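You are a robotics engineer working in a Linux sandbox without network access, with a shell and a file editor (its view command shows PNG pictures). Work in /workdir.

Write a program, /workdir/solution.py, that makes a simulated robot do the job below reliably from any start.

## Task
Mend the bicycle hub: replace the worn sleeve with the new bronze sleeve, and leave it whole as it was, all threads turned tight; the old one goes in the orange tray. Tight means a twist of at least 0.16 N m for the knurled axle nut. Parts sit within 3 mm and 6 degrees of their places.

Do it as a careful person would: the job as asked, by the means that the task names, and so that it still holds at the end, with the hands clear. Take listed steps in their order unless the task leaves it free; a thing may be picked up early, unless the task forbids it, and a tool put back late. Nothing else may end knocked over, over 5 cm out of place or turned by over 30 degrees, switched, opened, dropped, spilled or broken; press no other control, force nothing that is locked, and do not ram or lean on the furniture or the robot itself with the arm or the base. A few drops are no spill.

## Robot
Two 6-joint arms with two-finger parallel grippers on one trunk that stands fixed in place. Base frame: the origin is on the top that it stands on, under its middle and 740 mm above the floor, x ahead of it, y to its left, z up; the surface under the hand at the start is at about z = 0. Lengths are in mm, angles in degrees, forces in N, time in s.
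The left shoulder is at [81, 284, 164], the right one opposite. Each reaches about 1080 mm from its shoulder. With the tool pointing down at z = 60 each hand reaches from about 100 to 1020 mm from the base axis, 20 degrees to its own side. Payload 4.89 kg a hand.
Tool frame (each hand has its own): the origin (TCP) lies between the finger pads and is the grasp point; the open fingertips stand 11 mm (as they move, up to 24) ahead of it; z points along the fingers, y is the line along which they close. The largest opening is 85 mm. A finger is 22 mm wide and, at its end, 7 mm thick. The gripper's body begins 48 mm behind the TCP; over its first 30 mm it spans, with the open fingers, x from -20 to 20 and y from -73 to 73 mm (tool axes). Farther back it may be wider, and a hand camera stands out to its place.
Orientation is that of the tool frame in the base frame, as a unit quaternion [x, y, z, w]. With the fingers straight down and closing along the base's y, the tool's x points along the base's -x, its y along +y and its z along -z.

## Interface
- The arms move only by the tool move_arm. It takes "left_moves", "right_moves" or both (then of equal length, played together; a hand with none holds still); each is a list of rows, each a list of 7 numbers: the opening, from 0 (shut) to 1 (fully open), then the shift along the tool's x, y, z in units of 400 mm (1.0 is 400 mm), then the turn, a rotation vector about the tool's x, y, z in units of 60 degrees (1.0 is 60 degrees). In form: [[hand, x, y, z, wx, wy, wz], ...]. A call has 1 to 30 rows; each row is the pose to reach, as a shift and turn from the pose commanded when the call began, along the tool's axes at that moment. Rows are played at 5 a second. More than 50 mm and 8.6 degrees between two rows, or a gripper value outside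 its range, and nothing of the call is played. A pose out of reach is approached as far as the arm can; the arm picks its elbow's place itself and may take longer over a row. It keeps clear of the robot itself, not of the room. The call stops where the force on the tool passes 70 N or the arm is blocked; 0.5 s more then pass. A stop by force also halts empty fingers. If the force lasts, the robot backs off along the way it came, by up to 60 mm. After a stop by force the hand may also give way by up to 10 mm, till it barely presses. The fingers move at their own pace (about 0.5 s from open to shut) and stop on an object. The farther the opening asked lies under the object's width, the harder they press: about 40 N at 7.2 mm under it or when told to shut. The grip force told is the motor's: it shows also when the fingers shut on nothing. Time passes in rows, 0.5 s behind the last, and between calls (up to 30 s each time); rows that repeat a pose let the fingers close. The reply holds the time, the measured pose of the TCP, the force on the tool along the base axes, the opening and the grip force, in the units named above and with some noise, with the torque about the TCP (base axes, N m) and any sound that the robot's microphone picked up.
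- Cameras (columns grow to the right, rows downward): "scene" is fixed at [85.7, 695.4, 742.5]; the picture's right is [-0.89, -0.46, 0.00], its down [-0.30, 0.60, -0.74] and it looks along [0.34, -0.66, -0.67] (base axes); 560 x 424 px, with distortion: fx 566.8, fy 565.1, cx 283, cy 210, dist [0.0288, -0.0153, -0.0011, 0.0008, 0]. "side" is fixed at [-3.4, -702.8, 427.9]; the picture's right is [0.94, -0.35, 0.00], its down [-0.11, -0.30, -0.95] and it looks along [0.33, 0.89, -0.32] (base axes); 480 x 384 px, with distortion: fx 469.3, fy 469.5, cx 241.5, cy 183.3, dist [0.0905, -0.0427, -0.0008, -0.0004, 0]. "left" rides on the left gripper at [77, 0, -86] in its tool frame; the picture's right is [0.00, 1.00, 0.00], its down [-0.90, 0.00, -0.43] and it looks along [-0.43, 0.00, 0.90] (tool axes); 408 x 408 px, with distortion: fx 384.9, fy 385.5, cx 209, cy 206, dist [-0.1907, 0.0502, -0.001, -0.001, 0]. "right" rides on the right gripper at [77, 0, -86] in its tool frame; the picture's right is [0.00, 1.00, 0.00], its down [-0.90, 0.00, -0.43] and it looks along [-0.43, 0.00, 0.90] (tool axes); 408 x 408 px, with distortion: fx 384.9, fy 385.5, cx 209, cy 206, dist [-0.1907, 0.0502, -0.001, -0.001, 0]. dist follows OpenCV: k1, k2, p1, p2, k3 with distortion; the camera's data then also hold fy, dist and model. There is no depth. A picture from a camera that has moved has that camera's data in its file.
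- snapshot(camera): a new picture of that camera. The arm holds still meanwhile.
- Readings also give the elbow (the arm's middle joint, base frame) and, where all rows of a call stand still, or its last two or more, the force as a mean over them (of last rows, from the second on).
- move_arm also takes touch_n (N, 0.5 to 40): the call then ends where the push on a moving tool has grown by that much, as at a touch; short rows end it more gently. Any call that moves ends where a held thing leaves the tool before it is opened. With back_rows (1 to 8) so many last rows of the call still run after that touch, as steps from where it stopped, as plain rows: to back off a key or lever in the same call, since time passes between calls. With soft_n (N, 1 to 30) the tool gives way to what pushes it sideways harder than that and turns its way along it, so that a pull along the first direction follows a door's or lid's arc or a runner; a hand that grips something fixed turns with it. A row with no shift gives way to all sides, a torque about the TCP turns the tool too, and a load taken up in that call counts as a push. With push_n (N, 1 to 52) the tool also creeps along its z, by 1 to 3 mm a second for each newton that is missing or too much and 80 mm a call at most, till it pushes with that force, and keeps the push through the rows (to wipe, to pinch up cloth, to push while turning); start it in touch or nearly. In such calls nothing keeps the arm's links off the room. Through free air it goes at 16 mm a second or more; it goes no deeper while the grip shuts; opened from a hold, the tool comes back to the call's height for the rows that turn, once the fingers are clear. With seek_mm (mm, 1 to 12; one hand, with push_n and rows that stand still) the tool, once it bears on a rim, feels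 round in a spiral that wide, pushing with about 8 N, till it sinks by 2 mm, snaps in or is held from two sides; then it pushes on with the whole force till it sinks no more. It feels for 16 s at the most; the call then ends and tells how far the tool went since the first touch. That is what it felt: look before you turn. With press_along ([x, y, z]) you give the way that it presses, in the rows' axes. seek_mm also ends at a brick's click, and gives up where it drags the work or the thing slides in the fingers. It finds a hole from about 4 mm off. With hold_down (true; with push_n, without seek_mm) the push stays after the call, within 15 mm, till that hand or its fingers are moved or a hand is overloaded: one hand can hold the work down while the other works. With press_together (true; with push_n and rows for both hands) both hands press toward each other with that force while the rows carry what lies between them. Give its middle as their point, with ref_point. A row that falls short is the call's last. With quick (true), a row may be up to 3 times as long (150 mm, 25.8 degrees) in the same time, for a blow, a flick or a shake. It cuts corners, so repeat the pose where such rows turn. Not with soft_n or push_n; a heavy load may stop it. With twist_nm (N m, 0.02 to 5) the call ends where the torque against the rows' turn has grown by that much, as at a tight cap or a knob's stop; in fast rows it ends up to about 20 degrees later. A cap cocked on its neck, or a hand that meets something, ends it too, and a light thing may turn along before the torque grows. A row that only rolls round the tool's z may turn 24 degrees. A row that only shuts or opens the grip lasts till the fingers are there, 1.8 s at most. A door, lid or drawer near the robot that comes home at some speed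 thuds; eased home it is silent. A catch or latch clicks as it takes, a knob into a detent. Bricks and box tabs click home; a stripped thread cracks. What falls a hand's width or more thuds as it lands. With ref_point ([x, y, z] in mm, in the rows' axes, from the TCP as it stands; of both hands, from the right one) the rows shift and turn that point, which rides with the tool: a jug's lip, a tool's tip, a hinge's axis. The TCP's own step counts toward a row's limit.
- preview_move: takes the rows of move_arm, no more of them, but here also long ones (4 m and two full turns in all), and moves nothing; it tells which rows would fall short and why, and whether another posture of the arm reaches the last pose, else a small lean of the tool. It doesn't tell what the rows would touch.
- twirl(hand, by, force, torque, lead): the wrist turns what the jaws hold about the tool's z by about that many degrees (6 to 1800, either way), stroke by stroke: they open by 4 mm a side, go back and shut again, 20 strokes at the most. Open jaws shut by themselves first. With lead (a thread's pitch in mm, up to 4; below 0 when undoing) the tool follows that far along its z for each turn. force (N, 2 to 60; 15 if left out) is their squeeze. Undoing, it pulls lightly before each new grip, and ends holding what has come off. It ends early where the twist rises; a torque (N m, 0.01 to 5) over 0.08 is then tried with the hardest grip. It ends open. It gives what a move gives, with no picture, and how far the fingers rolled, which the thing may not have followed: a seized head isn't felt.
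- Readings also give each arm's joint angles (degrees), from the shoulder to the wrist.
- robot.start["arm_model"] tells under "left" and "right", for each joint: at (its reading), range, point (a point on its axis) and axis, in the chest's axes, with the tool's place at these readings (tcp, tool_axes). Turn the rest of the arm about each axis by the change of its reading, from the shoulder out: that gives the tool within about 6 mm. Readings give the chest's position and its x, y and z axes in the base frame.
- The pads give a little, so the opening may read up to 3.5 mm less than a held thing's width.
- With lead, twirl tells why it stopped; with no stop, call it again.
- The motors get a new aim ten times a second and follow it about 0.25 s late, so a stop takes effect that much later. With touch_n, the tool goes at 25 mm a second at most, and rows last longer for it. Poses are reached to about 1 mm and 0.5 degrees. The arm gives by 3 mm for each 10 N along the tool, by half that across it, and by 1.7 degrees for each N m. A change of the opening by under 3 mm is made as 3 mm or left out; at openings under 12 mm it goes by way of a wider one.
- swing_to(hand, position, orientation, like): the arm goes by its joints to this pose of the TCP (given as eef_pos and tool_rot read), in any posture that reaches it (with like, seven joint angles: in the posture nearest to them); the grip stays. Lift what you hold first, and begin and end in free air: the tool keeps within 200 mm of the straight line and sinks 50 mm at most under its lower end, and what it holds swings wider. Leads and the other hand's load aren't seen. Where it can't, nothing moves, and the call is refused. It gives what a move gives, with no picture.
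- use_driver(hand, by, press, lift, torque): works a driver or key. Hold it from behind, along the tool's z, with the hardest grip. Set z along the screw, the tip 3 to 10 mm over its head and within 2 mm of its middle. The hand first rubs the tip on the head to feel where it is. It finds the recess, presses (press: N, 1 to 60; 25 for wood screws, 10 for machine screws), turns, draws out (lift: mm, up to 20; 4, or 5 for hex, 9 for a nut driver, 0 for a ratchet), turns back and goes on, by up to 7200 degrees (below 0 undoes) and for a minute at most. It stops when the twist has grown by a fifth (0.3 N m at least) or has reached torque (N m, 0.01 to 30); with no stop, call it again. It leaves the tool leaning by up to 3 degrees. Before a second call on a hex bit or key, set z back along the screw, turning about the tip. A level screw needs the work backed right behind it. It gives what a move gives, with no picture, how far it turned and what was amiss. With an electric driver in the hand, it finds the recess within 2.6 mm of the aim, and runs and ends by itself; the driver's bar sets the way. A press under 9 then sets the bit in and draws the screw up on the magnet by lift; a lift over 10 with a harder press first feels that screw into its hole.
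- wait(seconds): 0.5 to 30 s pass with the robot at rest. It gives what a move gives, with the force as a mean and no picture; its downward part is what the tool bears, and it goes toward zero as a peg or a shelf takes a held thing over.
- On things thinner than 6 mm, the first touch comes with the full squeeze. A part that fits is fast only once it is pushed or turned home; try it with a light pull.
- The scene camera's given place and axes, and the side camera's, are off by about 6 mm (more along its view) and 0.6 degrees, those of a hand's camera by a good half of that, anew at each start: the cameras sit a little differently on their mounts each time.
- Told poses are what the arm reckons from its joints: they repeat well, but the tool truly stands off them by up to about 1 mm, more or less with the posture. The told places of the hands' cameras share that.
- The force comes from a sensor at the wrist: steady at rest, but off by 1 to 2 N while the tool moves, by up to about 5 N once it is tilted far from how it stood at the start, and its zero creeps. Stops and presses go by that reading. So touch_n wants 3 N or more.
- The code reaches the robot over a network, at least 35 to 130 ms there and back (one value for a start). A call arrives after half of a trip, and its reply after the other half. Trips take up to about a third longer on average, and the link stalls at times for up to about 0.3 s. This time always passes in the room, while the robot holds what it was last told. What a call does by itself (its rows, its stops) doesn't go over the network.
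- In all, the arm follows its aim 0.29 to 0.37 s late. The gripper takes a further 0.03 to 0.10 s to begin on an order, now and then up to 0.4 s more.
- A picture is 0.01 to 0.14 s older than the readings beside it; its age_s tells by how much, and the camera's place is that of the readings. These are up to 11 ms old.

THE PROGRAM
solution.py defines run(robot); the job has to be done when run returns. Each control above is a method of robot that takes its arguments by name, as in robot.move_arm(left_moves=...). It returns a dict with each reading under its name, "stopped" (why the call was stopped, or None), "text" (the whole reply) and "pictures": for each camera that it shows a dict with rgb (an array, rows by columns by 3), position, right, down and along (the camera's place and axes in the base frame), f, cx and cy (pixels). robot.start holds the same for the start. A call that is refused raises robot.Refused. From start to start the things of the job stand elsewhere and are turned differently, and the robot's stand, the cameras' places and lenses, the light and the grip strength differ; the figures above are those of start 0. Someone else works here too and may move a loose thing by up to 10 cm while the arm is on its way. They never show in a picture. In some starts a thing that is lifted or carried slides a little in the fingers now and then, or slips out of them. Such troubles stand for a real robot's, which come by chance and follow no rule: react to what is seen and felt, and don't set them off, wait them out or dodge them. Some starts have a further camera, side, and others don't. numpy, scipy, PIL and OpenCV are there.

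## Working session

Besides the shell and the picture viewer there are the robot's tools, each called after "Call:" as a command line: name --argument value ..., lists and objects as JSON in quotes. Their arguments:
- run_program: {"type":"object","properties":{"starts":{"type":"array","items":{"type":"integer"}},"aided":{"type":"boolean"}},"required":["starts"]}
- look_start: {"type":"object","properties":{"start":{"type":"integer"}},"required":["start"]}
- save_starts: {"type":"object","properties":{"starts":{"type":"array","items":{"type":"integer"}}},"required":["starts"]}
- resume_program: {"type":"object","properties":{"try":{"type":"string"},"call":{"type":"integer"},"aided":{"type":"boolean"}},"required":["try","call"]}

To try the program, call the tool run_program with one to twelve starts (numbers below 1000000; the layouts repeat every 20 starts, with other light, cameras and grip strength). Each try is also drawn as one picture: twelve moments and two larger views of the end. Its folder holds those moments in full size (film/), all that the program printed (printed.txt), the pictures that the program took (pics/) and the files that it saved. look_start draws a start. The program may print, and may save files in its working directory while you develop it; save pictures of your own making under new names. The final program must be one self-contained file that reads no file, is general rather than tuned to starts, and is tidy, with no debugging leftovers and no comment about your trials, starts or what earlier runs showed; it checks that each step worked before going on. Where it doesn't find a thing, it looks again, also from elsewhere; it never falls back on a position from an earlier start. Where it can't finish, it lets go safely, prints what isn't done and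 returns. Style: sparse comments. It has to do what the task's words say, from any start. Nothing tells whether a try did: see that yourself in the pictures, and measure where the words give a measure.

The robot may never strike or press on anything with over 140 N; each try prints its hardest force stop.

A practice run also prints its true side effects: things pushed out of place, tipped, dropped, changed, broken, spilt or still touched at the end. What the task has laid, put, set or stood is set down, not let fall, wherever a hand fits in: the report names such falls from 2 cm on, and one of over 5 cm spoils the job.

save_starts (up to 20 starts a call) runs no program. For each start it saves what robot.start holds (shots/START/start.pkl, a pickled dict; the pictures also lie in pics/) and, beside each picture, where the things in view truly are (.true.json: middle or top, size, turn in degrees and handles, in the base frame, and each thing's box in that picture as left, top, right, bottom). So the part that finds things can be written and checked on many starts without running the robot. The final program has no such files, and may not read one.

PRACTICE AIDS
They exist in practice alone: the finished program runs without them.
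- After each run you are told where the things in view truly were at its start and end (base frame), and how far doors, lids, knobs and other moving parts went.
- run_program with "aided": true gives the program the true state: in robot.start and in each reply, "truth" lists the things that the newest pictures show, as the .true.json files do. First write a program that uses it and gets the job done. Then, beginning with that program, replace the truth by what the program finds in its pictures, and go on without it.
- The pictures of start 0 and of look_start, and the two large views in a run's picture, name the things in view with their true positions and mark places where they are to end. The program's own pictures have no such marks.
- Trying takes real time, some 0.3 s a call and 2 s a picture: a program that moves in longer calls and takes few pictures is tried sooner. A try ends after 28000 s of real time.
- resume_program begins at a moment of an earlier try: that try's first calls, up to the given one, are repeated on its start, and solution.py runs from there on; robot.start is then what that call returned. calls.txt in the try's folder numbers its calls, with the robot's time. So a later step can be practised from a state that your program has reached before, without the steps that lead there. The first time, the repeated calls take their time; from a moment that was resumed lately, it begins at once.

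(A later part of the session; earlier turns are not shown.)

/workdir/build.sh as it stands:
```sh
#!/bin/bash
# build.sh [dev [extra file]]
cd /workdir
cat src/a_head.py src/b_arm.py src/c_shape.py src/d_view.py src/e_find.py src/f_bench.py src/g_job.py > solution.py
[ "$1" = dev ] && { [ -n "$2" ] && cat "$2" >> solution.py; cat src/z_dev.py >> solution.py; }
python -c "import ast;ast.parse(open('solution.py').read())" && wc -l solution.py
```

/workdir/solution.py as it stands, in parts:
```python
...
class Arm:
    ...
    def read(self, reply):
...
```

```bash
cd /workdir && grep -n "DROP\|< plan_grip\|< plan_place\|< plan_drag\|< locate\|slipped out.*again\|< find_tray" runs/032_start47/log.txt | cut -c1-150| sed 's/: */:/' | head -40; echo; n=$(grep -n "DROP ('bearing" runs/032_start123/log.txt | cut -d: -f1); sed -n "$((n-5)),$((n+3))p" runs/032_start123/log.txt | cut -c1-170 | sed 's/^ *//'
```

```text
65:< locate = None cpu 2.0 ['<bronze sleeve [120.5 152.6  18. ] [0.0, 0.0, 1.0]>']
71:< plan_grip = [H(axle nut w27.0 off[ 0.   0.  18.5] ax[-0.0, -0.0, -1.0] a0), [200. 147. 166.], R(0 [ 0. -0.  0.])] cpu 0.2 
136:< plan_place = [[312.9 203.   26.1], R(75 [ 0. -0.  0.]), 0] cpu 0.1 
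137:DROP ('axle nut', 'take_off') 3 6
141:the axle nut slipped out of the fingers; trying again
180:< locate = None cpu 1.8 ['<axle nut [314.9 184.7   7.5] [0.0, 0.0, 1.0]>']
184:< plan_grip = [H(axle nut w27.0 off[ 0.   0.  18.5] ax[-0.0, -0.0, -1.0] a0), [314.9 184.7  26. ], R(60 [ 0. -0.  0.])] cpu 0.1 
206:< plan_place = [[312.9 202.7  25.8], R(75 [ 0. -0.  0.]), 0] cpu 0.2 
219:< plan_grip = [H(sprocket w29.0 off[ 0.   0.  22.5] ax[-0.0, -0.0, -1.0] a0), [200.  147.  151.5], R(0 [ 0. -0.  0.])] cpu 0.3 
238:< plan_place = [[360.7 123.   32.5], R(0 [ 0. -0.  0.]), 0] cpu 0.2 
240:DROP ('sprocket', 'take_off') 3 6
244:the sprocket slipped out of the fingers; trying again
285:< locate = None cpu 8.3 ['<sprocket [322.8  80.3  10. ] [0.0, 0.0, -1.0]>']
289:< plan_grip = [H(sprocket w67.0 off[-3.3  0.  14.2] ax[-0.819, 0.0, 0.574] a-125), [327.7  88.7  20.8], R(60 [-48.  27.   0.])] cpu 0.2 
304:< plan_place = [[351.8 119.2  38.7], R(-120 [-48.  27.   0.]), 70] cpu 0.1 
350:< locate = None cpu 8.3 ['<sprocket [361.6 136.3  10. ] [0.0, 0.0, 1.0]>']
352:< plan_grip = [H(sprocket w29.0 off[ 0.   0.  22.5] ax[-0.0, -0.0, -1.0] a0), [361.6 136.3  32.5], R(0 [ 0. -0.  0.])] cpu 0.2 
373:< plan_place = [[343.8 106.7  32.8], R(15 [ 0. -0.  0.]), 0] cpu 0.1 
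386:< plan_grip = [H(bearing w31.0 off[ 0.   0.  22.5] ax[-0.0, -0.0, -1.0] a0), [200.  147.  135.5], R(0 [ 0. -0.  0.])] cpu 0.1 
406:< plan_place = [[312.4 283.   28.7], R(0 [ 0. -0.  0.]), 0] cpu 0.1 
419:< plan_grip = [H(hub shell w42.0 off[ 0.   0.  46.5] ax[-0.0, -0.0, -1.0] a0), [200.  147.  122.5], R(0 [ 0. -0.  0.])] cpu 0.3 
439:< plan_place = [[390.9 235.   80.9], R(0 [ 0. -0.  0.]), 0] cpu 0.1 
456:< find_tray = [view] cpu 0.2 
460:< plan_grip = [H(worn sleeve w33.0 off[ 0.   0.  31.5] ax[-0.0, -0.0, -1.0] a0), [200.  147.  103.5], R(0 [ 0. -0.  0.])] cpu 0.5 
480:< plan_place = [[252.7 -20.   54.3], R(0 [ 0. -0.  0.]), 0] cpu 0.2 
482:DROP ('worn sleeve', 'discard') 5 8
486:the worn sleeve slipped out of the fingers; trying again
531:< locate = None cpu 7.0 ['<worn sleeve [207.3  48.8  16.6] [0.47, 0.88, 0.0]>']
539:< find_tray = [view] cpu 0.1 
543:< plan_grip = [H(worn sleeve w36.0 off[ 0.   0.  16.7] ax[0.0, 1.0, 0.0] a90), [207.3  48.8  33.3], R(-28 [-0. -0.  0.])] cpu 14.4 
557:< plan_place = [[344.8 363.1  34. ], R(-90 [ 0. -0.  0.]), 90] cpu 0.1 
606:< locate = None cpu 6.2 ['<worn sleeve [344.8 358.4  16.6] [1.0, -0.0, 0.0]>']
608:< plan_grip = [H(worn sleeve w33.0 off[ 0.  0. 15.] ax[-0.819, 0.0, -0.574] a-55), [353.4 358.4  28.9], R(-0 [ 0. 35. -0.])] cpu 0.5 
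622:< plan_place = [[344.8 374.2  30.3], R(-90 [-48.  -0.   0.]), 7] cpu 0.1 
670:< locate = None cpu 5.2 ['<worn sleeve [344.7 364.7  18. ] [0.0, 0.0, 1.0]>']
672:< plan_grip = [H(worn sleeve w33.0 off[ 0.   0.  31.5] ax[-0.0, -0.0, -1.0] a0), [344.7 364.7  49.5], R(0 [ 0. -0.  0.])] cpu 0.6 
693:< plan_place = [[256.3 -35.6  53.4], R(0 [ 0. -0.  0.]), 0] cpu 0.2 
711:< find_tray = [view] cpu 0.1 
718:< plan_grip = [H(bronze sleeve w33.0 off[ 0.   0.  31.5] ax[-0.0, -0.0, -1.0] a0), [120.5 152.6  49.5], R(15 [ 0. -0.  0.])] cpu 1.1 
761:< plan_grip = [H(hub shell w42.0 off[ 0.   0.  46.5] ax[-0.0, -0.0, -1.0] a0), [392.6 235.   80.5], R(0 [ 0. -0.  0.])] cpu 0.1 

< fetch = None cpu 0.8 
> set_down []
> plan_place [[[292.6 233.2   0. ], [292.6 -38.8   0. ], [339.4 233.2   0. ], [339.4 -38.8   0. ], [199.1  -6.8   0. ], [245.9 -38.8   0. ]]]
< plan_place = [[292.5 233.2  28.7], R(0 [ 0. -0.  0.]), 0] cpu 0.2 
#183 t306 l n3  p[299.5  96.9 193.4] R(-0 [ 0.  0. -0.]) q6 34 w31.3 F[ 0.1  0.3 -0.6] T0.0  
DROP ('bearing', 'take_off') 1 4
#184 t307 l n4  p[302.7 153.7 193. ] R(-0 [ 0.  0. -0.]) q6 26 w84.9 F[0.4 0.3 0.4] T-0.01  
! set_down Slipped('the bearing slipped out of the fingers')
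! take_off Slipped('the bearing slipped out of the fingers')
```

```bash
cd /workdir && grep -l "was dropped" runs/*/*.txt | head; grep -n "DROP\|< plan_grip\|< plan_place\|< locate\|slipped out.*again\|< is_seated" runs/032_start47/log.txt | cut -c1-150| sed 's/: */:/' | tail -n +37; for k in 137 240 482; do sed -n "$((k-1)),$((k+1))p" runs/032_start47/log.txt | cut -c1-130 | sed 's/^ *//'; done; echo; for s in 131 108 53 129 127 119; do grep -A1 DROP runs/032_start$s/log.txt | grep -v "^--" | sed 's/^ *//' | paste - - | sed 's/R(.*//' | sed "s/^/$s /" | cut -c1-100; done
```

```text
754:< is_seated = True cpu 0.3 ['<bronze sleeve [200. 147.  72.] [0.0, 0.0, 1.0]>']
761:< plan_grip = [H(hub shell w42.0 off[ 0.   0.  46.5] ax[-0.0, -0.0, -1.0] a0), [392.6 235.   80.5], R(0 [ 0. -0.  0.])] cpu 0.1 
781:DROP ('hub shell', 'slide_on') 0 3
785:the hub shell slipped out of the fingers; trying again
828:< locate = None cpu 5.2 ['<hub shell [391.2 234.7  34. ] [0.0, 0.0, 1.0]>']
833:< plan_grip = [H(hub shell w42.0 off[ 0.   0.  46.5] ax[-0.0, -0.0, -1.0] a0), [391.2 234.7  80.5], R(0 [ 0. -0.  0.])] cpu 0.1 
869:< is_seated = True cpu 0.3 ['<hub shell [200. 147.  76.] [0.0, 0.0, 1.0]>']
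876:< plan_grip = [H(bearing w31.0 off[ 0.   0.  22.5] ax[-0.0, -0.0, -1.0] a0), [312.9 283.   28.5], R(0 [ 0. -0.  0.])] cpu 0.2 
898:the bearing slipped out of the fingers; trying again
940:< locate = None cpu 2.7 ['<bearing [308.9 290.7   6. ] [0.0, 0.0, 1.0]>']
945:< plan_grip = [H(bearing w31.0 off[ 0.   0.  22.5] ax[-0.0, -0.0, -1.0] a0), [308.9 290.7  28.5], R(0 [ 0. -0.  0.])] cpu 0.3 
980:< is_seated = True cpu 0.4 ['<bearing [200. 147. 113.] [0.0, 0.0, 1.0]>']
987:< plan_grip = [H(sprocket w29.0 off[ 0.   0.  22.5] ax[-0.0, -0.0, -1.0] a0), [344.8 107.   32.5], R(15 [ 0. -0.  0.])] cpu 0.2 
1010:the sprocket slipped out of the fingers; trying again
1050:< locate = None cpu 8.2 ['<sprocket [349.8 106.2  10. ] [0.0, 0.0, 1.0]>']
1055:< plan_grip = [H(sprocket w29.0 off[ 0.   0.  22.5] ax[-0.0, -0.0, -1.0] a0), [349.8 106.2  32.5], R(15 [ 0. -0.  0.])] cpu 0.1 
1097:< is_seated = True cpu 0.4 ['<sprocket [200. 147. 129.] [0.0, 0.0, 1.0]>']
1103:< plan_grip = [H(axle nut w27.0 off[ 0.   0.  18.5] ax[-0.0, -0.0, -1.0] a0), [312.9 203.   26. ], R(75 [ 0. -0.  0.])] cpu 0.2 
1196:< is_seated = True cpu 0.4 ['<axle nut [200.  147.  147.5] [0.0, 0.0, 1.0]>']
< plan_place = [[312.9 203.   26.1], R(75 [ 0. -0.  0.]), 0] cpu 0.1 
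DROP ('axle nut', 'take_off') 3 6
#109 t167 l n6  p[249.8 164.9 190.1] R(11 [ 0. -0.  0.]) q6 40 w85.2 F[-0.4  0.1  0.4] T-0.02  ['heard: thud']
#156 t225 l n3  p[199.9 147.  196.4] R(-0 [-0.  0.  0.]) q6 37 w29.3 F[-0.1  0.6 -1.5] T-0.04  
DROP ('sprocket', 'take_off') 3 6
#157 t227 l n6  p[276.4 125.9 196. ] R(-0 [ 0.  0. -0.]) q6 32 w85.2 F[-0.2  0.4  0.3] T0.01  ['heard: thud']
#272 t417 l n6  p[199.2 146.8 215. ] R(-0 [ 0.  0. -0.]) q6 37 w33.1 F[-0.4 -0.3 -2.1] T-0.05  
DROP ('worn sleeve', 'discard') 5 8
#273 t420 l n8  p[230.   56.7 157.9] R(-0 [ 0.  0. -0.]) q6 45 w85.2 F[-0.1  0.3 -0.1] T-0.02  ['heard: thud']

131 DROP ('axle nut', 'take_off') 4 7	#108 t179 l n7  p[314.6 110.7 133.3] 
131 DROP ('bronze sleeve', 'slide_on') 3 6	#365 t624 l n6  p[233.8 109.9 210.2] 
131 DROP ('bearing', 'slide_on') 6 9	#533 t896 l n9  p[234.6 142.7 192.6] 
131 DROP ('sprocket', 'slide_on') 0 3	#587 t996 l n3  p[393.9 106.6  81.2] 
108 DROP ('axle nut', 'take_off') 5 8	#120 t177 l n8  p[250.2   2.7 148.8] 
108 DROP ('worn sleeve', 'discard') 0 3	#230 t341 l n3  p[249.5  97.4 159.1] 
108 DROP ('bronze sleeve', 'slide_on') 0 3	#286 t429 l n3  p[216.  205.7  97.8] 
53 DROP ('hub shell', 'take_off') 2 5	#154 t253 l n5  p[150.2  47.1 209.9] 
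53 DROP ('worn sleeve', 'discard') 2 5	#198 t330 l n5  p[150.5  47.1 201.4] 
53 DROP ('bearing', 'slide_on') 0 3	#291 t496 l n3  p[232.6 -88.6  76.8] 
53 DROP ('axle nut', 'screw_on') 7 10	#360 t600 l n10  p[171.7  33.3 197.7] 
129 DROP ('worn sleeve', 'discard') 4 7	#177 t285 l n7  p[213.3  -6.5 150.7] 
129 DROP ('bronze sleeve', 'slide_on') 0 3	#296 t488 l n3  p[221.  -52.9 108.5] 
129 DROP ('sprocket', 'slide_on') 1 4	#386 t626 l n4  p[ 89.7 153.8  97.2] 
127 DROP ('worn sleeve', 'discard') 2 5	#176 t281 l n5  p[199.8 147.1 195. ] 
127 DROP ('bronze sleeve', 'slide_on') 1 4	#228 t365 l n4  p[120.6 153.  114.1] 
127 DROP ('sprocket', 'slide_on') 3 6	#383 t601 l n6  p[280.2 116.7 167.5] 
127 DROP ('axle nut', 'screw_on') 2 5	#430 t671 l n5  p[263.5 172.3 146.9] 
119 DROP ('sprocket', 'take_off') 5 8	#124 t196 l n8  p[306.3  66.9 140.4] 
119 DROP ('bronze sleeve', 'slide_on') 0 3	#259 t413 l n3  p[ 96.5  23.  106.8] 
119 DROP ('hub shell', 'slide_on') 0 3	#317 t525 l n3  p[299.2 284.3 139.8] 
```

```bash
cd /workdir && ./build.sh && awk 'length>120{print FILENAME": "FNR}' solution.py; wc solution.py; grep -n "x_drop\|inject\|open(" solution.py | head; python -c "import ast;ast.parse(open('solution.py').read())"
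```

```text
1640 solution.py
 1640  9620 80278 solution.py
```

```bash
cd /workdir && sed -n 1,420p solution.py
```

```text
"""Replace the worn sleeve of a bicycle hub, working with the left arm and its hand camera."""
from collections import namedtuple
from functools import lru_cache

import cv2
import numpy as np
from scipy.ndimage import maximum_filter1d
from scipy.optimize import least_squares
from scipy.spatial.transform import Rotation as Rot

norm = np.linalg.norm
X, Y, Z = np.eye(3)
DOWN = Rot.from_quat([0, 1, 0, 0])
CAMERA_AT = np.array([77.0, 0.0, -86.0])
CAMERA_ALONG = np.array([-0.432, 0.0, 0.902])
WRIST = 242.0
WRIST_OFFSET = 134.0
AXLE_TOP = 149.0
PITCH = 1.5
TIGHT = 0.24
FULLY_TIGHT = 0.36
EDGE_FLOOR = 0.012
TABLE_WARMTH = 0.095
TABLE_GREEN = 0.225


class GiveUp(Exception):
    pass


class Slipped(Exception):
    pass


class Blocked(Exception):
    pass


def unit(v):
    return np.asarray(v, float) / max(norm(v), 1e-15)


def at(xy, z):
    return np.array([xy[0], xy[1], z], float)


def turn(vector):
    return Rot.from_rotvec(vector, degrees=True)


def wrap(angle):
    return (angle + 180.0) % 360.0 - 180.0


def heading(angle):
    return np.array([np.cos(np.radians(angle)), np.sin(np.radians(angle)), 0.0])


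def bearing(v):
    return np.degrees(np.arctan2(v[1], v[0]))


def angle_between(a, b):
    return np.degrees(np.arctan2(norm(np.cross(a, b)), np.dot(a, b)))


def swing(a, b):
    """Rotation vector of the shortest turn from direction a to direction b."""
    return unit(np.cross(a, b)) * angle_between(a, b)


def orient(yaw, lean=(0, 0, 0)):
    return turn(lean) * turn(Z * yaw) * DOWN


def yaw_and_lean(rot):
    lean = swing(-Z, rot.apply(Z))
    return (turn(-lean) * rot * DOWN.inv()).as_rotvec(degrees=True)[2], lean


class Arm:
    """One arm, moved in base coordinates. pos and rot are commanded; tcp and tool are measured."""

    def __init__(self, robot, side):
        self.robot, self.side = robot, side
        self.base = at(robot.start['arm_model'][side]['point'][0], 0)
        self.opening = 85.0
        self.read(robot.start)
        self.pos, self.rot = self.tcp, self.tool

    def read(self, reply):
        self.tcp = np.array(reply[self.side + '_eef_pos'], float)
        self.tool = Rot.from_quat(reply[self.side + '_tool_rot'])
        self.force = np.array(reply[self.side + '_force'], float)
        self.twist = reply[self.side + '_ft_torque'][2]
        self.width = reply[self.side + '_gripper_width']
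        self.wrist = reply[self.side + '_joint angles'][-1]
        self.stopped = reply['stopped']

    def rows(self, steps):
        rows = [[self.opening / 85, *(shift / 400), *(spin / 60)] for shift, spin in steps]
        return {self.side + '_moves': np.array(rows).tolist()}

    def steps(self, poses):
        """Shifts and turns from the commanded pose; a turn carries on past 180 degrees instead of flipping."""
        back, steps, spin = self.rot.inv(), [], np.zeros(3)
        for pos, rot in poses:
            short = (back * rot).as_rotvec(degrees=True)
            long = short - 360 * unit(short)
            spin = short if norm(short - spin) <= norm(long - spin) else long
            steps.append((back.apply(pos - self.pos), spin))
        return steps

    def play(self, steps, **options):
        """Play (shift, turn) steps in tool axes; False if the call was stopped or fell short."""
        self.read(self.robot.move_arm(**self.rows(steps), **options))
        shift, spin = steps[-1]
        if self.stopped:
            fine = [(np.zeros(3), np.zeros(3))] + steps
            fine = np.array([np.concatenate(step) for step in fine])
            fine = np.concatenate([np.linspace(a, b, 40) for a, b in zip(fine, fine[1:])])
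            miss = norm(self.pos + self.rot.apply(fine[:, :3]) - self.tcp, axis=1)
            miss += np.degrees((self.tool.inv() * self.rot * turn(fine[:, 3:])).magnitude())
            shift, spin = np.split(fine[miss.argmin()], 2)
        self.pos, self.rot = self.pos + self.rot.apply(shift), self.rot * turn(spin)
        astray = norm(self.pos - self.tcp) > 2.5 + 0.35 * norm(self.force)
        if astray or 'push_n' in options:
            self.pos = self.tcp
        if np.degrees((self.tool.inv() * self.rot).magnitude()) > 3:
            self.rot, astray = self.tool, True
        return not (self.stopped or astray)

    def follow(self, poses, **options):
        return all(self.play(self.steps(poses[i:i + 20]), **options) for i in range(0, len(poses), 20))

    def line(self, pos, step=30.0, hold=0, **options):
        count = max(1, int(np.ceil(norm(pos - self.pos) / step)))
        points = [*np.linspace(self.pos, pos, count + 1)[1:]] + [pos] * hold
        return self.follow([(p, self.rot) for p in points], **options)

    def jaws(self, opening):
        self.opening = min(opening, 85.0)
        return self.line(self.pos)

    def roll(self, angle, lead=0.0, **options):
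        """Turn about the tool's own axis, advancing by lead for each turn."""
        angles = np.linspace(0, angle, int(abs(angle) / 23.5) + 2)[1:]
        return self.play([(Z * lead * a / 360, Z * a) for a in angles], **options)

    def revolve(self, centre, angle, lead, **options):
        """Turn clockwise about the upright line through centre, sinking by lead for each turn."""
        angles = np.linspace(0, angle, int(abs(angle) / 8.5) + 2)[1:]
        out = self.pos - centre
        return self.follow([(centre + turn(-Z * a).apply(out) - Z * lead * a / 360, turn(-Z * a) * self.rot)
                            for a in angles], **options)

    def plane(self, pos, rot):
        """Heading of the vertical plane in which the arm stands for a tool pose."""
        wrist = (pos - rot.apply(Z) * WRIST - self.base)[:2]
        offset = np.degrees(np.arcsin(min(1.0, WRIST_OFFSET / norm(wrist))))
        return bearing(wrist) + offset * np.sign(self.base[1])

    def wrist_joints(self, pos, rot):
        """Points along the wrist for a tool pose, and the angle of its last joint."""
        across = heading(self.plane(pos, rot) + 90)
        link = unit(np.cross(across, rot.apply(Z)))
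        centre = pos - rot.apply(Z) * WRIST
        points = [centre + link * a + across * b for a, b in ((0, 0), (50, 0), (100, 0), (100, 65), (100, 130))]
        return np.array(points), bearing(rot.inv().apply(link))

    def suits(self, pos, rot):
        """A quick guess at whether a pose is comfortably in reach, and not behind the trunk."""
        points, roll = self.wrist_joints(pos, rot)
        near, far = norm((points[2] - self.base)[:2]), norm(points[-1] - self.base - Z * 163)
        behind = any(bearing(out) < -100 and norm(out[:2]) > 300 for out in (pos - self.base, points[0] - self.base))
        return abs(roll) < 160 and near > 175 and far < 800 and not behind

    def arc(self, start, end, step=35.0):
        """Poses on a way that bends round the arm's own base and keeps the wrist roll in range."""
        ends = []
        for pos, rot in (start, end):
            out = pos - self.base
            plane, (yaw, lean) = self.plane(pos, rot), yaw_and_lean(rot)
            ends.append([norm(out[:2]), bearing(out), pos[2], plane + wrap(yaw - plane), *lean])
        span = np.diff(ends, axis=0)[0]
        length = norm([span[0], np.radians(span[1]) * max(ends[0][0], ends[1][0]), span[2]])
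        count = int(max(length / step, (abs(span[3]) + norm(span[4:])) / 8.3)) + 1
        return [(self.base + heading(e[1]) * e[0] + Z * e[2], orient(e[3], e[4:]))
                for e in np.linspace(*ends, count + 1)[1:]]

    def reaches(self, stops, poses=()):
        """Ask the robot whether it can go in arcs from stop to stop, and then straight through the poses."""
        way = []
        for start, end in zip([(self.pos, self.rot), *stops], stops):
            way += self.arc(start, end)[::-5][::-1]
        try:
            return 'short' not in self.robot.preview_move(**self.rows(self.steps([*way, *poses])))['text']
        except self.robot.Refused:
            return False


def frame(axis):
    return turn(swing(Z, axis) if axis[2] > -0.9999 else X * 180).as_matrix()


def ring(radius, z, spacing):
    a = np.linspace(0, 2 * np.pi, int(2 * np.pi * radius / spacing) + 4, endpoint=False)
    return np.c_[radius * np.cos(a), radius * np.sin(a), np.full(len(a), z)]


def lattice(low, high, spacing):
    sides = [np.linspace(a, b, int(np.ceil(abs(b - a) / spacing)) + 1) for a, b in zip(low, high)]
    return np.stack(np.meshgrid(*sides), axis=-1).reshape(-1, 3)


class Shape:
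    """A turned part: bands of (bottom, top, outer radius, bore radius) and marks of (height, radius).

    Its own axes have their origin at half its height. Teeth stand out from the widest band.
    """

    def __init__(self, bands, marks=(), teeth=0.0):
        bands = np.array(bands, float)
        self.height = bands[:, 1].max()
        self.bands = bands - [self.height / 2, self.height / 2, 0, 0]
        self.solid = self.bands.copy()
        self.solid[bands[:, 2].argmax(), 2] += teeth
        self.radius = self.solid[:, 2].max()
        self.skin = np.concatenate([ring(r, z, 8) for low, high, r, _ in self.solid
                                    for z in np.linspace(low, high, int((high - low) / 12) + 2)])
        self.rims = [(z - self.height / 2, r, 1, -1) for z, r in marks]
        for band in self.bands:
            for end, face in ((0, -1), (1, 1)):
                shared = self.bands[self.bands[:, 1 - end] == band[end], 2:]
                for r, limit in ((band[2], -0.5 if band[1] - band[0] < 3.5 else -1), (band[3], 0)):
                    if r > 0 and r not in shared:
                        self.rims.append((band[end], r, face, limit))

    @staticmethod
    def gap(points, bands):
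        """Distance from the bands, below 0 inside them."""
        r, z = norm(points[..., :2], axis=-1)[..., None], points[..., 2:]
        low, high, outer, bore = bands.T
        up, out = np.maximum(low - z, z - high), np.maximum(r - outer, bore - r)
        return np.where((up > 0) & (out > 0), np.sqrt(up * up + out * out), np.maximum(up, out)).min(axis=-1)

    def distance(self, points, centre, axis):
        return self.gap((points - centre) @ frame(axis), self.solid)

    def placed(self, centre, axis, scale=1.0):
        return centre + scale * self.skin @ frame(axis).T

    def solids(self, centre, axis, grown=0.0):
        return [centre + np.concatenate([ring(r + grown, z, 4) for z in (low - grown, high + grown)]) @ frame(axis).T
                for low, high, r, _ in self.solid]

    def rest_height(self, axis):
        """How far the centre stands above the lowest point."""
        return (self.solid[:, 2:3] * norm(axis[:2]) - self.solid[:, :2] * axis[2]).max()

    def outline(self, eye, spacing):
        """Points and tangents of the edges that are seen from eye."""
        points = [ring(r, z, spacing) for z, r, face, limit in self.rims if face * unit(eye - Z * z)[2] >= limit]
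        tangents = [np.cross(Z, p) / norm(p[0, :2]) for p in points]
        for low, high, r, _ in self.bands:
            if norm(eye[:2]) > r + 1 and high - low > 3.5:
                z = np.arange(low + spacing / 2, high, spacing)
                for side in (1, -1):
                    edge = heading(bearing(eye) + side * np.degrees(np.arccos(r / norm(eye[:2]))))
                    points.append(edge * r + np.outer(z, Z))
                    tangents.append(np.tile(Z, (len(z), 1)))
        points, tangents = np.concatenate(points), np.concatenate(tangents)
        rays = (eye - points) / norm(eye - points, axis=1)[:, None]
        way = points[:, None] + rays[:, None] * np.arange(0.9, self.height + self.radius, 2.0)[:, None]
        seen = self.gap(way, self.bands).min(axis=1) > -0.15
        return points[seen], tangents[seen]


class Part:
    """A loose part. seat: height of its foot on the hub. width, above: its grip along the axis, with the
    TCP that far above its foot. waist: (height, half length, diameter) of the band for other grips.
    sure: the share of its edges that a picture has to confirm."""

    def __init__(self, name, shape, seat, width, above, waist, sure, two_way=False, hues=None):
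        self.name, self.shape, self.width, self.sure, self.two_way, self.hues = name, shape, width, sure, two_way, hues
        self.home = seat + shape.height / 2
        self.above = above - shape.height / 2
        self.waist = (waist[0] - shape.height / 2, *waist[1:])
        self.centre, self.axis = None, Z

    @property
    def tilt(self):
        return angle_between(self.axis, Z)


def make_parts():
    nut = Shape([(0, 4, 10.4, 5.1), (4, 15, 13.45, 5.1)])
    sprocket = Shape([(0, 4.5, 16.9, 5.3), (4.5, 7.5, 30.4, 5.3), (7.5, 20, 14.5, 5.3)], teeth=3.6)
    bearing = Shape([(0, 12, 15.5, 5.5)], [(z, r) for z in (0, 12) for r in (8.6, 13.1)])
    shell = Shape([(0, 6.3, 22.7, 20.4), (6.3, 9.2, 27.9, 20.4), (9.2, 53.4, 22.3, 20.4), (53.4, 56.3, 27.9, 5.4),
                   (56.3, 65, 21.3, 5.4), (65, 68, 21.3, 17.5)])
    sleeve = Shape([(0, 36, 16.55, 8.7)], [(z, 16.55) for z in (9, 18, 27)])
    return (Part('axle nut', nut, 140, 27, 26, (9.5, 5.5, 27), 0.5),
            Part('sprocket', sprocket, 119, 29, 32.5, (6, 1.5, 67), 0.19),
            Part('bearing', bearing, 107, 31, 28.5, (6, 6, 31), 0.55, two_way=True),
            Part('hub shell', shell, 42, 42, 80.5, (31.3, 22, 44), 0.26),
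            Part('worn sleeve', sleeve, 54, 33, 49.5, (18, 18, 33), 0.5, two_way=True, hues=(8, 30.5)),
            Part('bronze sleeve', sleeve, 54, 33, 49.5, (18, 18, 33), 0.5, two_way=True, hues=(30.5, 62)))


STACK = Shape([(0, 3, 27.9, 0), (3, 47.6, 22.2, 0), (47.6, 50.6, 27.9, 0), (50.6, 74, 21, 0), (74, 77, 30.3, 0),
               (77, 89.5, 14.6, 0), (94.5, 105.5, 13.45, 5.1)])
STACK_MIDDLE = 155 - STACK.height / 2
HOLDER_POST = Shape([(0, 10, 22.5, 0), (10, 20, 17.5, 0), (20, 26, 8.5, 0), (26, AXLE_TOP - 32, 5, 0)])
POST_MIDDLE = AXLE_TOP - HOLDER_POST.height / 2
ARM_BASE = Shape([(0, 230, 80, 0)])


def to_hsv(rgb):
    return cv2.cvtColor(cv2.GaussianBlur(rgb, (0, 0), 1) / 255, cv2.COLOR_RGB2HSV)


def white_balance(rgb):
    """Gains that take out the camera's colour cast, judged by a picture that mostly shows the green table top."""
    red, green, blue = np.log(cv2.blur(np.float32(rgb), (7, 7)) + 1).reshape(-1, 3).T
    warmth = np.median(red - blue)
    greenness = np.percentile((green - (red + blue) / 2)[np.abs(red - blue - warmth) < 0.05], 90)
    cast = np.float32([(warmth - TABLE_WARMTH) / 2, greenness - TABLE_GREEN, (TABLE_WARMTH - warmth) / 2])
    return np.exp(cast.max() - cast)


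def is_green(hsv):
    return (hsv[..., 0] > 66) & (hsv[..., 0] < 175) & (hsv[..., 1] > 0.07)


def is_red(hsv, limit=13):
    return (wrap(hsv[..., 0]) > -15) & (wrap(hsv[..., 0]) < limit) & (hsv[..., 1] > 0.25)


def is_orange(hsv):
    return (hsv[..., 0] > 12.5) & (hsv[..., 0] < 30) & (hsv[..., 1] > 0.45) & (hsv[..., 2] > 0.3)


def disc(radius):
    return cv2.getStructuringElement(cv2.MORPH_ELLIPSE, (int(radius) * 2 + 1,) * 2)


def outlines(mask):
    return cv2.findContours(np.uint8(mask), cv2.RETR_EXTERNAL, cv2.CHAIN_APPROX_SIMPLE)[0]


class View:
    """A picture without its lens distortion, with its edge strength for each edge direction."""
    BINS = 12

    def __init__(self, picture, error, gains, tool, tcp, width, holding):
        rgb, self.f = picture['rgb'], picture['f']
        self.centre = np.array(rgb.shape[1::-1]) * 0.56
        self.size = tuple(int(v) for v in self.centre * 2)
        lens = np.array([[self.f, 0, picture['cx']], [0, picture.get('fy', self.f), picture['cy']], [0, 0, 1]])
        flat = np.array([[self.f, 0, self.centre[0]], [0, self.f, self.centre[1]], [0, 0, 1]])
        dist = np.array(picture.get('dist', [0] * 5), float)
        maps = cv2.initUndistortRectifyMap(lens, dist, None, flat, self.size, cv2.CV_32FC1)
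        self.valid = cv2.erode(cv2.remap(np.ones(rgb.shape[:2], np.uint8), *maps, cv2.INTER_NEAREST),
                               np.ones((5, 5)), borderValue=0)
        axes = np.array([picture[key] for key in ('right', 'down', 'along')], float).T
        self.told = np.array(picture['position'], float), Rot.from_matrix(axes).as_matrix()
        self.correct(error)
        self.valid[self.cover(tcp + tool.apply(corners) for corners in finger_boxes(width, holding))] = 0
        rgb = np.minimum(cv2.remap(rgb, *maps, cv2.INTER_CUBIC, borderMode=cv2.BORDER_REPLICATE) * gains, 255)
        tone = cv2.GaussianBlur(np.log(rgb + 25), (0, 0), 0.8)
        self.gx, self.gy = (cv2.Sobel(tone, cv2.CV_32F, *d, scale=1 / 8) for d in ((1, 0), (0, 1)))
        self.hsv = to_hsv(rgb)
        tint, green = tone[..., ::2] - tone[..., 1:2], is_green(self.hsv) & (self.valid > 0)
        table = np.median(tint[green], axis=0) if green.mean() > 0.03 else np.array([-0.13, -0.18])
        self.foreign = norm(cv2.GaussianBlur(tint, (0, 0), 0.7) - table, axis=2) > 0.55 * norm(table)
        self.stray = self.bare = self.empty = np.zeros_like(green)
        self.maps = {}

    def pose(self, error):
        eye, axes = self.told
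        return eye + axes @ error[:3], axes @ turn(error[3:]).as_matrix()

    def correct(self, error):
        self.eye, self.axes = self.pose(error)

    def project(self, points, pose=None):
        eye, axes = pose or (self.eye, self.axes)
        local = (points - eye) @ axes
        return local[..., :2] / np.maximum(local[..., 2:], 5) * self.f + self.centre

    def on_plane(self, pixels, z):
        rays = np.insert((np.asarray(pixels) - self.centre) / self.f, 2, 1, axis=-1) @ self.axes.T
        return self.eye + rays * (z - self.eye[2]) / np.minimum(rays[..., 2:], -1e-3)

    def scale(self, point):
        return self.f / max((point - self.eye) @ self.axes[:, 2], 20)

    def lookup(self, image, points):
        u, v = np.moveaxis(np.clip(np.round(self.project(points)), 0, np.subtract(self.size, 1)).astype(int), -1, 0)
        return image[v, u]

    def cover(self, solids):
        """The pixels on which convex solids, each given by its corners, are seen."""
        mask = np.zeros(self.size[::-1], np.uint8)
        for corners in solids:
            if ((corners - self.eye) @ self.axes[:, 2]).max() > 5:
                cv2.fillConvexPoly(mask, cv2.convexHull(np.int32(self.project(corners).round())), 1)
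        return mask > 0

    def shows(self, points):
        return self.lookup(self.valid, points) > 0

    def evidence(self, slack):
        """Per edge direction and pixel: up to about 100 for an edge within slack pixels, below 0 for none."""
        if slack not in self.maps:
            layers = []
            for angle in np.arange(self.BINS) * np.pi / self.BINS:
                c, s = np.float32([np.cos(angle), np.sin(angle)])
                edge = np.abs(self.gx * c + self.gy * s) - np.abs(self.gy * c - self.gx * s)
```

Call:
run_program --starts '[132,133,134,135,136,137,138,139,140,141]'

```text
start 132: the program ran to its end; ended at 604 s after 367 calls; force stops 0; side effects: none; picture: runs/033_start132/film.png
truly, at the start (base frame, mm): bronze sleeve middle [196.0, 223.0, 18.0], turned 111.0 degrees; hub shell middle [200.0, 97.0, 76.0], turned -90.0 degrees; sprocket middle [200.0, 97.0, 129.0], turned -90.0 degrees; knurled axle nut middle [200.0, 97.0, 147.0], turned -90.0 degrees; orange tray top [235.0, -62.0, 4.0], turned 7.0 degrees; hub leaflet middle [499.0, 110.0, 133.0], turned -107.0 degrees
truly, at the end (base frame, mm): bronze sleeve middle [200.0, 97.0, 72.0], turned 111.0 degrees; hub shell middle [200.0, 97.0, 76.0], turned -90.0 degrees; sprocket middle [200.0, 96.0, 129.0], turned -90.0 degrees; knurled axle nut middle [200.0, 97.0, 147.0], turned 62.0 degrees; worn sleeve middle [236.0, -63.0, 22.0], turned -150.0 degrees; orange tray top [235.0, -62.0, 4.0], turned 8.0 degrees; orange tray middle [235.0, -62.0, 15.0], turned 8.0 degrees; hub leaflet middle [499.0, 110.0, 133.0], turned -107.0 degrees; puncture kit middle [120.0, -930.0, 8.0], turned -6.0 degrees; valve box middle [250.0, -930.0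, 8.0], turned 5.0 degrees
The hub is mended and the worn sleeve is in the tray.

start 133: the program ran to its end; ended at 541 s after 336 calls; force stops 0; side effects: none; picture: runs/033_start133/film.png
truly, at the start (base frame, mm): bronze sleeve middle [266.0, 89.0, 18.0], turned 124.0 degrees; hub shell middle [150.0, 47.0, 76.0], turned -90.0 degrees; sprocket middle [150.0, 47.0, 129.0], turned -90.0 degrees; knurled axle nut middle [150.0, 47.0, 147.0], turned -90.0 degrees; orange tray top [90.0, -154.0, 4.0], turned -104.0 degrees; hub leaflet middle [511.0, -18.0, 133.0], turned -102.0 degrees
truly, at the end (base frame, mm): bronze sleeve middle [150.0, 47.0, 72.0], turned 121.0 degrees; hub shell middle [150.0, 47.0, 76.0], turned -90.0 degrees; sprocket middle [150.0, 47.0, 129.0], turned -90.0 degrees; knurled axle nut middle [150.0, 47.0, 147.0], turned 51.0 degrees; worn sleeve middle [93.0, -152.0, 22.0], turned 46.0 degrees; orange tray top [90.0, -154.0, 4.0], turned -104.0 degrees; orange tray middle [90.0, -154.0, 15.0], turned -104.0 degrees; puncture kit middle [70.0, -980.0, 8.0], turned -6.0 degrees; valve box middle [200.0, -980.0, 8.0], turned 5.0 degrees
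The hub is mended and the worn sleeve is in the tray.

start 134: the program ran to its end; ended at 529 s after 331 calls; force stops 0; side effects: none; picture: runs/033_start134/film.png
truly, at the start (base frame, mm): bronze sleeve middle [371.0, -41.0, 18.0], turned 108.0 degrees; hub shell middle [250.0, 97.0, 76.0], turned -90.0 degrees; sprocket middle [250.0, 97.0, 129.0], turned -90.0 degrees; knurled axle nut middle [250.0, 97.0, 147.0], turned -90.0 degrees; orange tray top [154.0, -54.0, 4.0], turned -173.0 degrees; hub leaflet middle [591.0, 59.0, 133.0], turned -94.0 degrees
truly, at the end (base frame, mm): bronze sleeve middle [249.0, 97.0, 72.0], turned 111.0 degrees; hub shell middle [250.0, 97.0, 76.0], turned -90.0 degrees; sprocket middle [249.0, 97.0, 129.0], turned -90.0 degrees; knurled axle nut middle [250.0, 97.0, 147.0], turned 69.0 degrees; worn sleeve middle [156.0, -54.0, 22.0], turned -150.0 degrees; orange tray top [154.0, -54.0, 4.0], turned -173.0 degrees; orange tray middle [154.0, -54.0, 15.0], turned -173.0 degrees; puncture kit middle [170.0, -930.0, 8.0], turned -6.0 degrees
The hub is mended and the worn sleeve is in the tray.

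start 135: the program ran to its end; ended at 566 s after 342 calls; force stops 0; side effects: none; picture: runs/033_start135/film.png
truly, at the start (base frame, mm): bronze sleeve middle [165.0, 170.0, 18.0], turned -33.0 degrees; hub shell middle [250.0, 147.0, 76.0], turned -90.0 degrees; sealed bearing middle [250.0, 147.0, 113.0], turned -90.0 degrees; sprocket middle [250.0, 147.0, 129.0], turned -90.0 degrees; knurled axle nut middle [250.0, 147.0, 147.0], turned -90.0 degrees; orange tray top [250.0, -153.0, 4.0], turned -90.0 degrees; hub leaflet middle [535.0, 175.0, 133.0], turned -101.0 degrees
truly, at the end (base frame, mm): bronze sleeve middle [250.0, 147.0, 72.0], turned -32.0 degrees; hub shell middle [250.0, 147.0, 76.0], turned -90.0 degrees; sealed bearing middle [250.0, 147.0, 113.0], turned -90.0 degrees; sprocket middle [250.0, 147.0, 129.0], turned -90.0 degrees; knurled axle nut middle [250.0, 147.0, 147.0], turned 64.0 degrees; worn sleeve middle [251.0, -153.0, 22.0], turned -90.0 degrees; orange tray top [250.0, -153.0, 4.0], turned -90.0 degrees; orange tray middle [250.0, -153.0, 15.0], turned -90.0 degrees; puncture kit middle [170.0, -880.0, 8.0], turned -6.0 degrees
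The hub is mended and the worn sleeve is in the tray.

start 136: the program ran to its end; ended at 665 s after 394 calls; force stops 0; side effects: none; picture: runs/033_start136/film.png
truly, at the start (base frame, mm): bronze sleeve middle [169.0, 20.0, 18.0], turned -96.0 degrees; hub shell middle [250.0, 147.0, 76.0], turned -90.0 degrees; sprocket middle [250.0, 147.0, 129.0], turned -90.0 degrees; knurled axle nut middle [250.0, 147.0, 147.0], turned -90.0 degrees; orange tray top [250.0, -153.0, 4.0], turned -90.0 degrees; hub leaflet middle [521.0, 266.0, 133.0], turned -86.0 degrees; orange tray middle [250.0, -153.0, 15.0], turned -90.0 degrees
truly, at the end (base frame, mm): bronze sleeve middle [250.0, 147.0, 72.0], turned -62.0 degrees; hub shell middle [249.0, 147.0, 76.0], turned -90.0 degrees; sprocket middle [249.0, 147.0, 129.0], turned -90.0 degrees; knurled axle nut middle [250.0, 147.0, 147.0], turned 64.0 degrees; worn sleeve middle [252.0, -153.0, 22.0], turned -90.0 degrees; orange tray top [250.0, -153.0, 4.0], turned -90.0 degrees; orange tray middle [250.0, -153.0, 15.0], turned -90.0 degrees; puncture kit middle [170.0, -880.0, 8.0], turned -6.0 degrees
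The hub is mended and the worn sleeve is in the tray.

start 137: the program ran to its end; ended at 772 s after 469 calls; force stops 0; side effects: none; picture: runs/033_start137/film.png
truly, at the start (base frame, mm): bronze sleeve middle [228.0, -24.0, 18.0], turned -84.0 degrees; hub shell middle [250.0, 147.0, 76.0], turned -90.0 degrees; sprocket middle [250.0, 147.0, 129.0], turned -90.0 degrees; knurled axle nut middle [250.0, 147.0, 147.0], turned -90.0 degrees; orange tray top [250.0, -153.0, 4.0], turned -90.0 degrees; hub leaflet middle [597.0, 177.0, 133.0], turned -80.0 degrees; orange tray middle [250.0, -153.0, 15.0], turned -90.0 degrees
truly, at the end (base frame, mm): bronze sleeve middle [250.0, 147.0, 72.0], turned 60.0 degrees; hub shell middle [249.0, 146.0, 76.0], turned -90.0 degrees; sprocket middle [251.0, 147.0, 129.0], turned -90.0 degrees; knurled axle nut middle [250.0, 147.0, 147.0], turned 62.0 degrees; worn sleeve middle [252.0, -154.0, 22.0], turned -90.0 degrees; orange tray top [250.0, -153.0, 4.0], turned -90.0 degrees; orange tray middle [250.0, -153.0, 15.0], turned -90.0 degrees; puncture kit middle [170.0, -880.0, 8.0], turned -6.0 degrees
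the bronze sleeve slipped out of the fingers; trying again
the bronze sleeve slipped out of the fingers; trying again
the bronze sleeve slipped out of the fingers; trying again
The hub is mended and the worn sleeve is in the tray.

start 138: the program ran to its end; ended at 556 s after 336 calls; force stops 0; side effects: none; picture: runs/033_start138/film.png
truly, at the start (base frame, mm): bronze sleeve middle [361.0, 116.0, 18.0], turned -169.0 degrees; hub shell middle [250.0, 147.0, 76.0], turned -90.0 degrees; sprocket middle [250.0, 147.0, 129.0], turned -90.0 degrees; knurled axle nut middle [250.0, 147.0, 147.0], turned -90.0 degrees; orange tray top [250.0, -153.0, 4.0], turned -90.0 degrees; hub leaflet middle [583.0, 89.0, 133.0], turned -81.0 degrees
truly, at the end (base frame, mm): bronze sleeve middle [249.0, 148.0, 72.0], turned 178.0 degrees; hub shell middle [249.0, 147.0, 76.0], turned -90.0 degrees; sprocket middle [250.0, 148.0, 129.0], turned -90.0 degrees; knurled axle nut middle [250.0, 147.0, 147.0], turned 61.0 degrees; worn sleeve middle [252.0, -153.0, 22.0], turned -90.0 degrees; orange tray top [250.0, -153.0, 4.0], turned -90.0 degrees; orange tray middle [250.0, -153.0, 15.0], turned -90.0 degrees; puncture kit middle [170.0, -880.0, 8.0], turned -6.0 degrees
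The hub is mended and the worn sleeve is in the tray.

start 139: the program ran to its end; ended at 574 s after 343 calls; force stops 0; side effects: none; picture: runs/033_start139/film.png
truly, at the start (base frame, mm): bronze sleeve middle [96.0, 21.0, 18.0], turned -170.0 degrees; hub shell middle [250.0, 147.0, 76.0], turned -90.0 degrees; sprocket middle [250.0, 147.0, 129.0], turned -90.0 degrees; knurled axle nut middle [250.0, 147.0, 147.0], turned -90.0 degrees; orange tray top [250.0, -153.0, 4.0], turned -90.0 degrees; hub leaflet middle [492.0, 209.0, 133.0], turned -72.0 degrees; orange tray middle [250.0, -153.0, 15.0], turned -90.0 degrees
truly, at the end (base frame, mm): hub shell middle [250.0, 147.0, 76.0], turned -90.0 degrees; sprocket middle [250.0, 147.0, 129.0], turned -90.0 degrees; knurled axle nut middle [250.0, 147.0, 147.0], turned 62.0 degrees; worn sleeve middle [252.0, -153.0, 22.0], turned -90.0 degrees; orange tray top [250.0, -153.0, 4.0], turned -90.0 degrees; orange tray middle [250.0, -153.0, 15.0], turned -90.0 degrees; puncture kit middle [170.0, -880.0, 8.0], turned -6.0 degrees
The hub is mended and the worn sleeve is in the tray.

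start 140: the program ran to its end; ended at 564 s after 335 calls; force stops 0; side effects: none; picture: runs/033_start140/film.png
truly, at the start (base frame, mm): bronze sleeve middle [200.0, 27.0, 18.0], turned -47.0 degrees; hub shell middle [250.0, 147.0, 76.0], turned -90.0 degrees; sprocket middle [250.0, 147.0, 129.0], turned -90.0 degrees; knurled axle nut middle [250.0, 147.0, 147.0], turned -90.0 degrees; orange tray top [250.0, -153.0, 4.0], turned -90.0 degrees; hub leaflet middle [487.0, 104.0, 133.0], turned -74.0 degrees
truly, at the end (base frame, mm): bronze sleeve middle [250.0, 146.0, 72.0], turned -49.0 degrees; hub shell middle [250.0, 147.0, 76.0], turned -90.0 degrees; sprocket middle [250.0, 146.0, 129.0], turned -90.0 degrees; knurled axle nut middle [250.0, 147.0, 147.0], turned 47.0 degrees; worn sleeve middle [252.0, -154.0, 22.0], turned -90.0 degrees; orange tray top [250.0, -153.0, 4.0], turned -90.0 degrees; orange tray middle [250.0, -153.0, 15.0], turned -90.0 degrees; hub leaflet middle [487.0, 104.0, 133.0], turned -74.0 degrees; puncture kit middle [170.0, -880.0, 8.0], turned -6.0 degrees
The hub is mended and the worn sleeve is in the tray.

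start 141: the program ran to its end; ended at 575 s after 347 calls; force stops 0; side effects: none; picture: runs/033_start141/film.png
truly, at the start (base frame, mm): bronze sleeve middle [350.0, 139.0, 18.0], turned -20.0 degrees; hub shell middle [250.0, 147.0, 76.0], turned -90.0 degrees; sprocket middle [250.0, 147.0, 129.0], turned -90.0 degrees; knurled axle nut middle [250.0, 147.0, 147.0], turned -90.0 degrees; orange tray top [250.0, -153.0, 4.0], turned -90.0 degrees; hub leaflet middle [557.0, 232.0, 133.0], turned -81.0 degrees
truly, at the end (base frame, mm): bronze sleeve middle [251.0, 146.0, 72.0], turned 149.0 degrees; hub shell middle [250.0, 146.0, 76.0], turned -90.0 degrees; sprocket middle [249.0, 147.0, 129.0], turned -90.0 degrees; knurled axle nut middle [250.0, 147.0, 147.0], turned 62.0 degrees; worn sleeve middle [252.0, -154.0, 22.0], turned -90.0 degrees; orange tray top [250.0, -153.0, 4.0], turned -90.0 degrees; orange tray middle [250.0, -153.0, 15.0], turned -90.0 degrees; puncture kit middle [170.0, -880.0, 8.0], turned -6.0 degrees
The hub is mended and the worn sleeve is in the tray.
```

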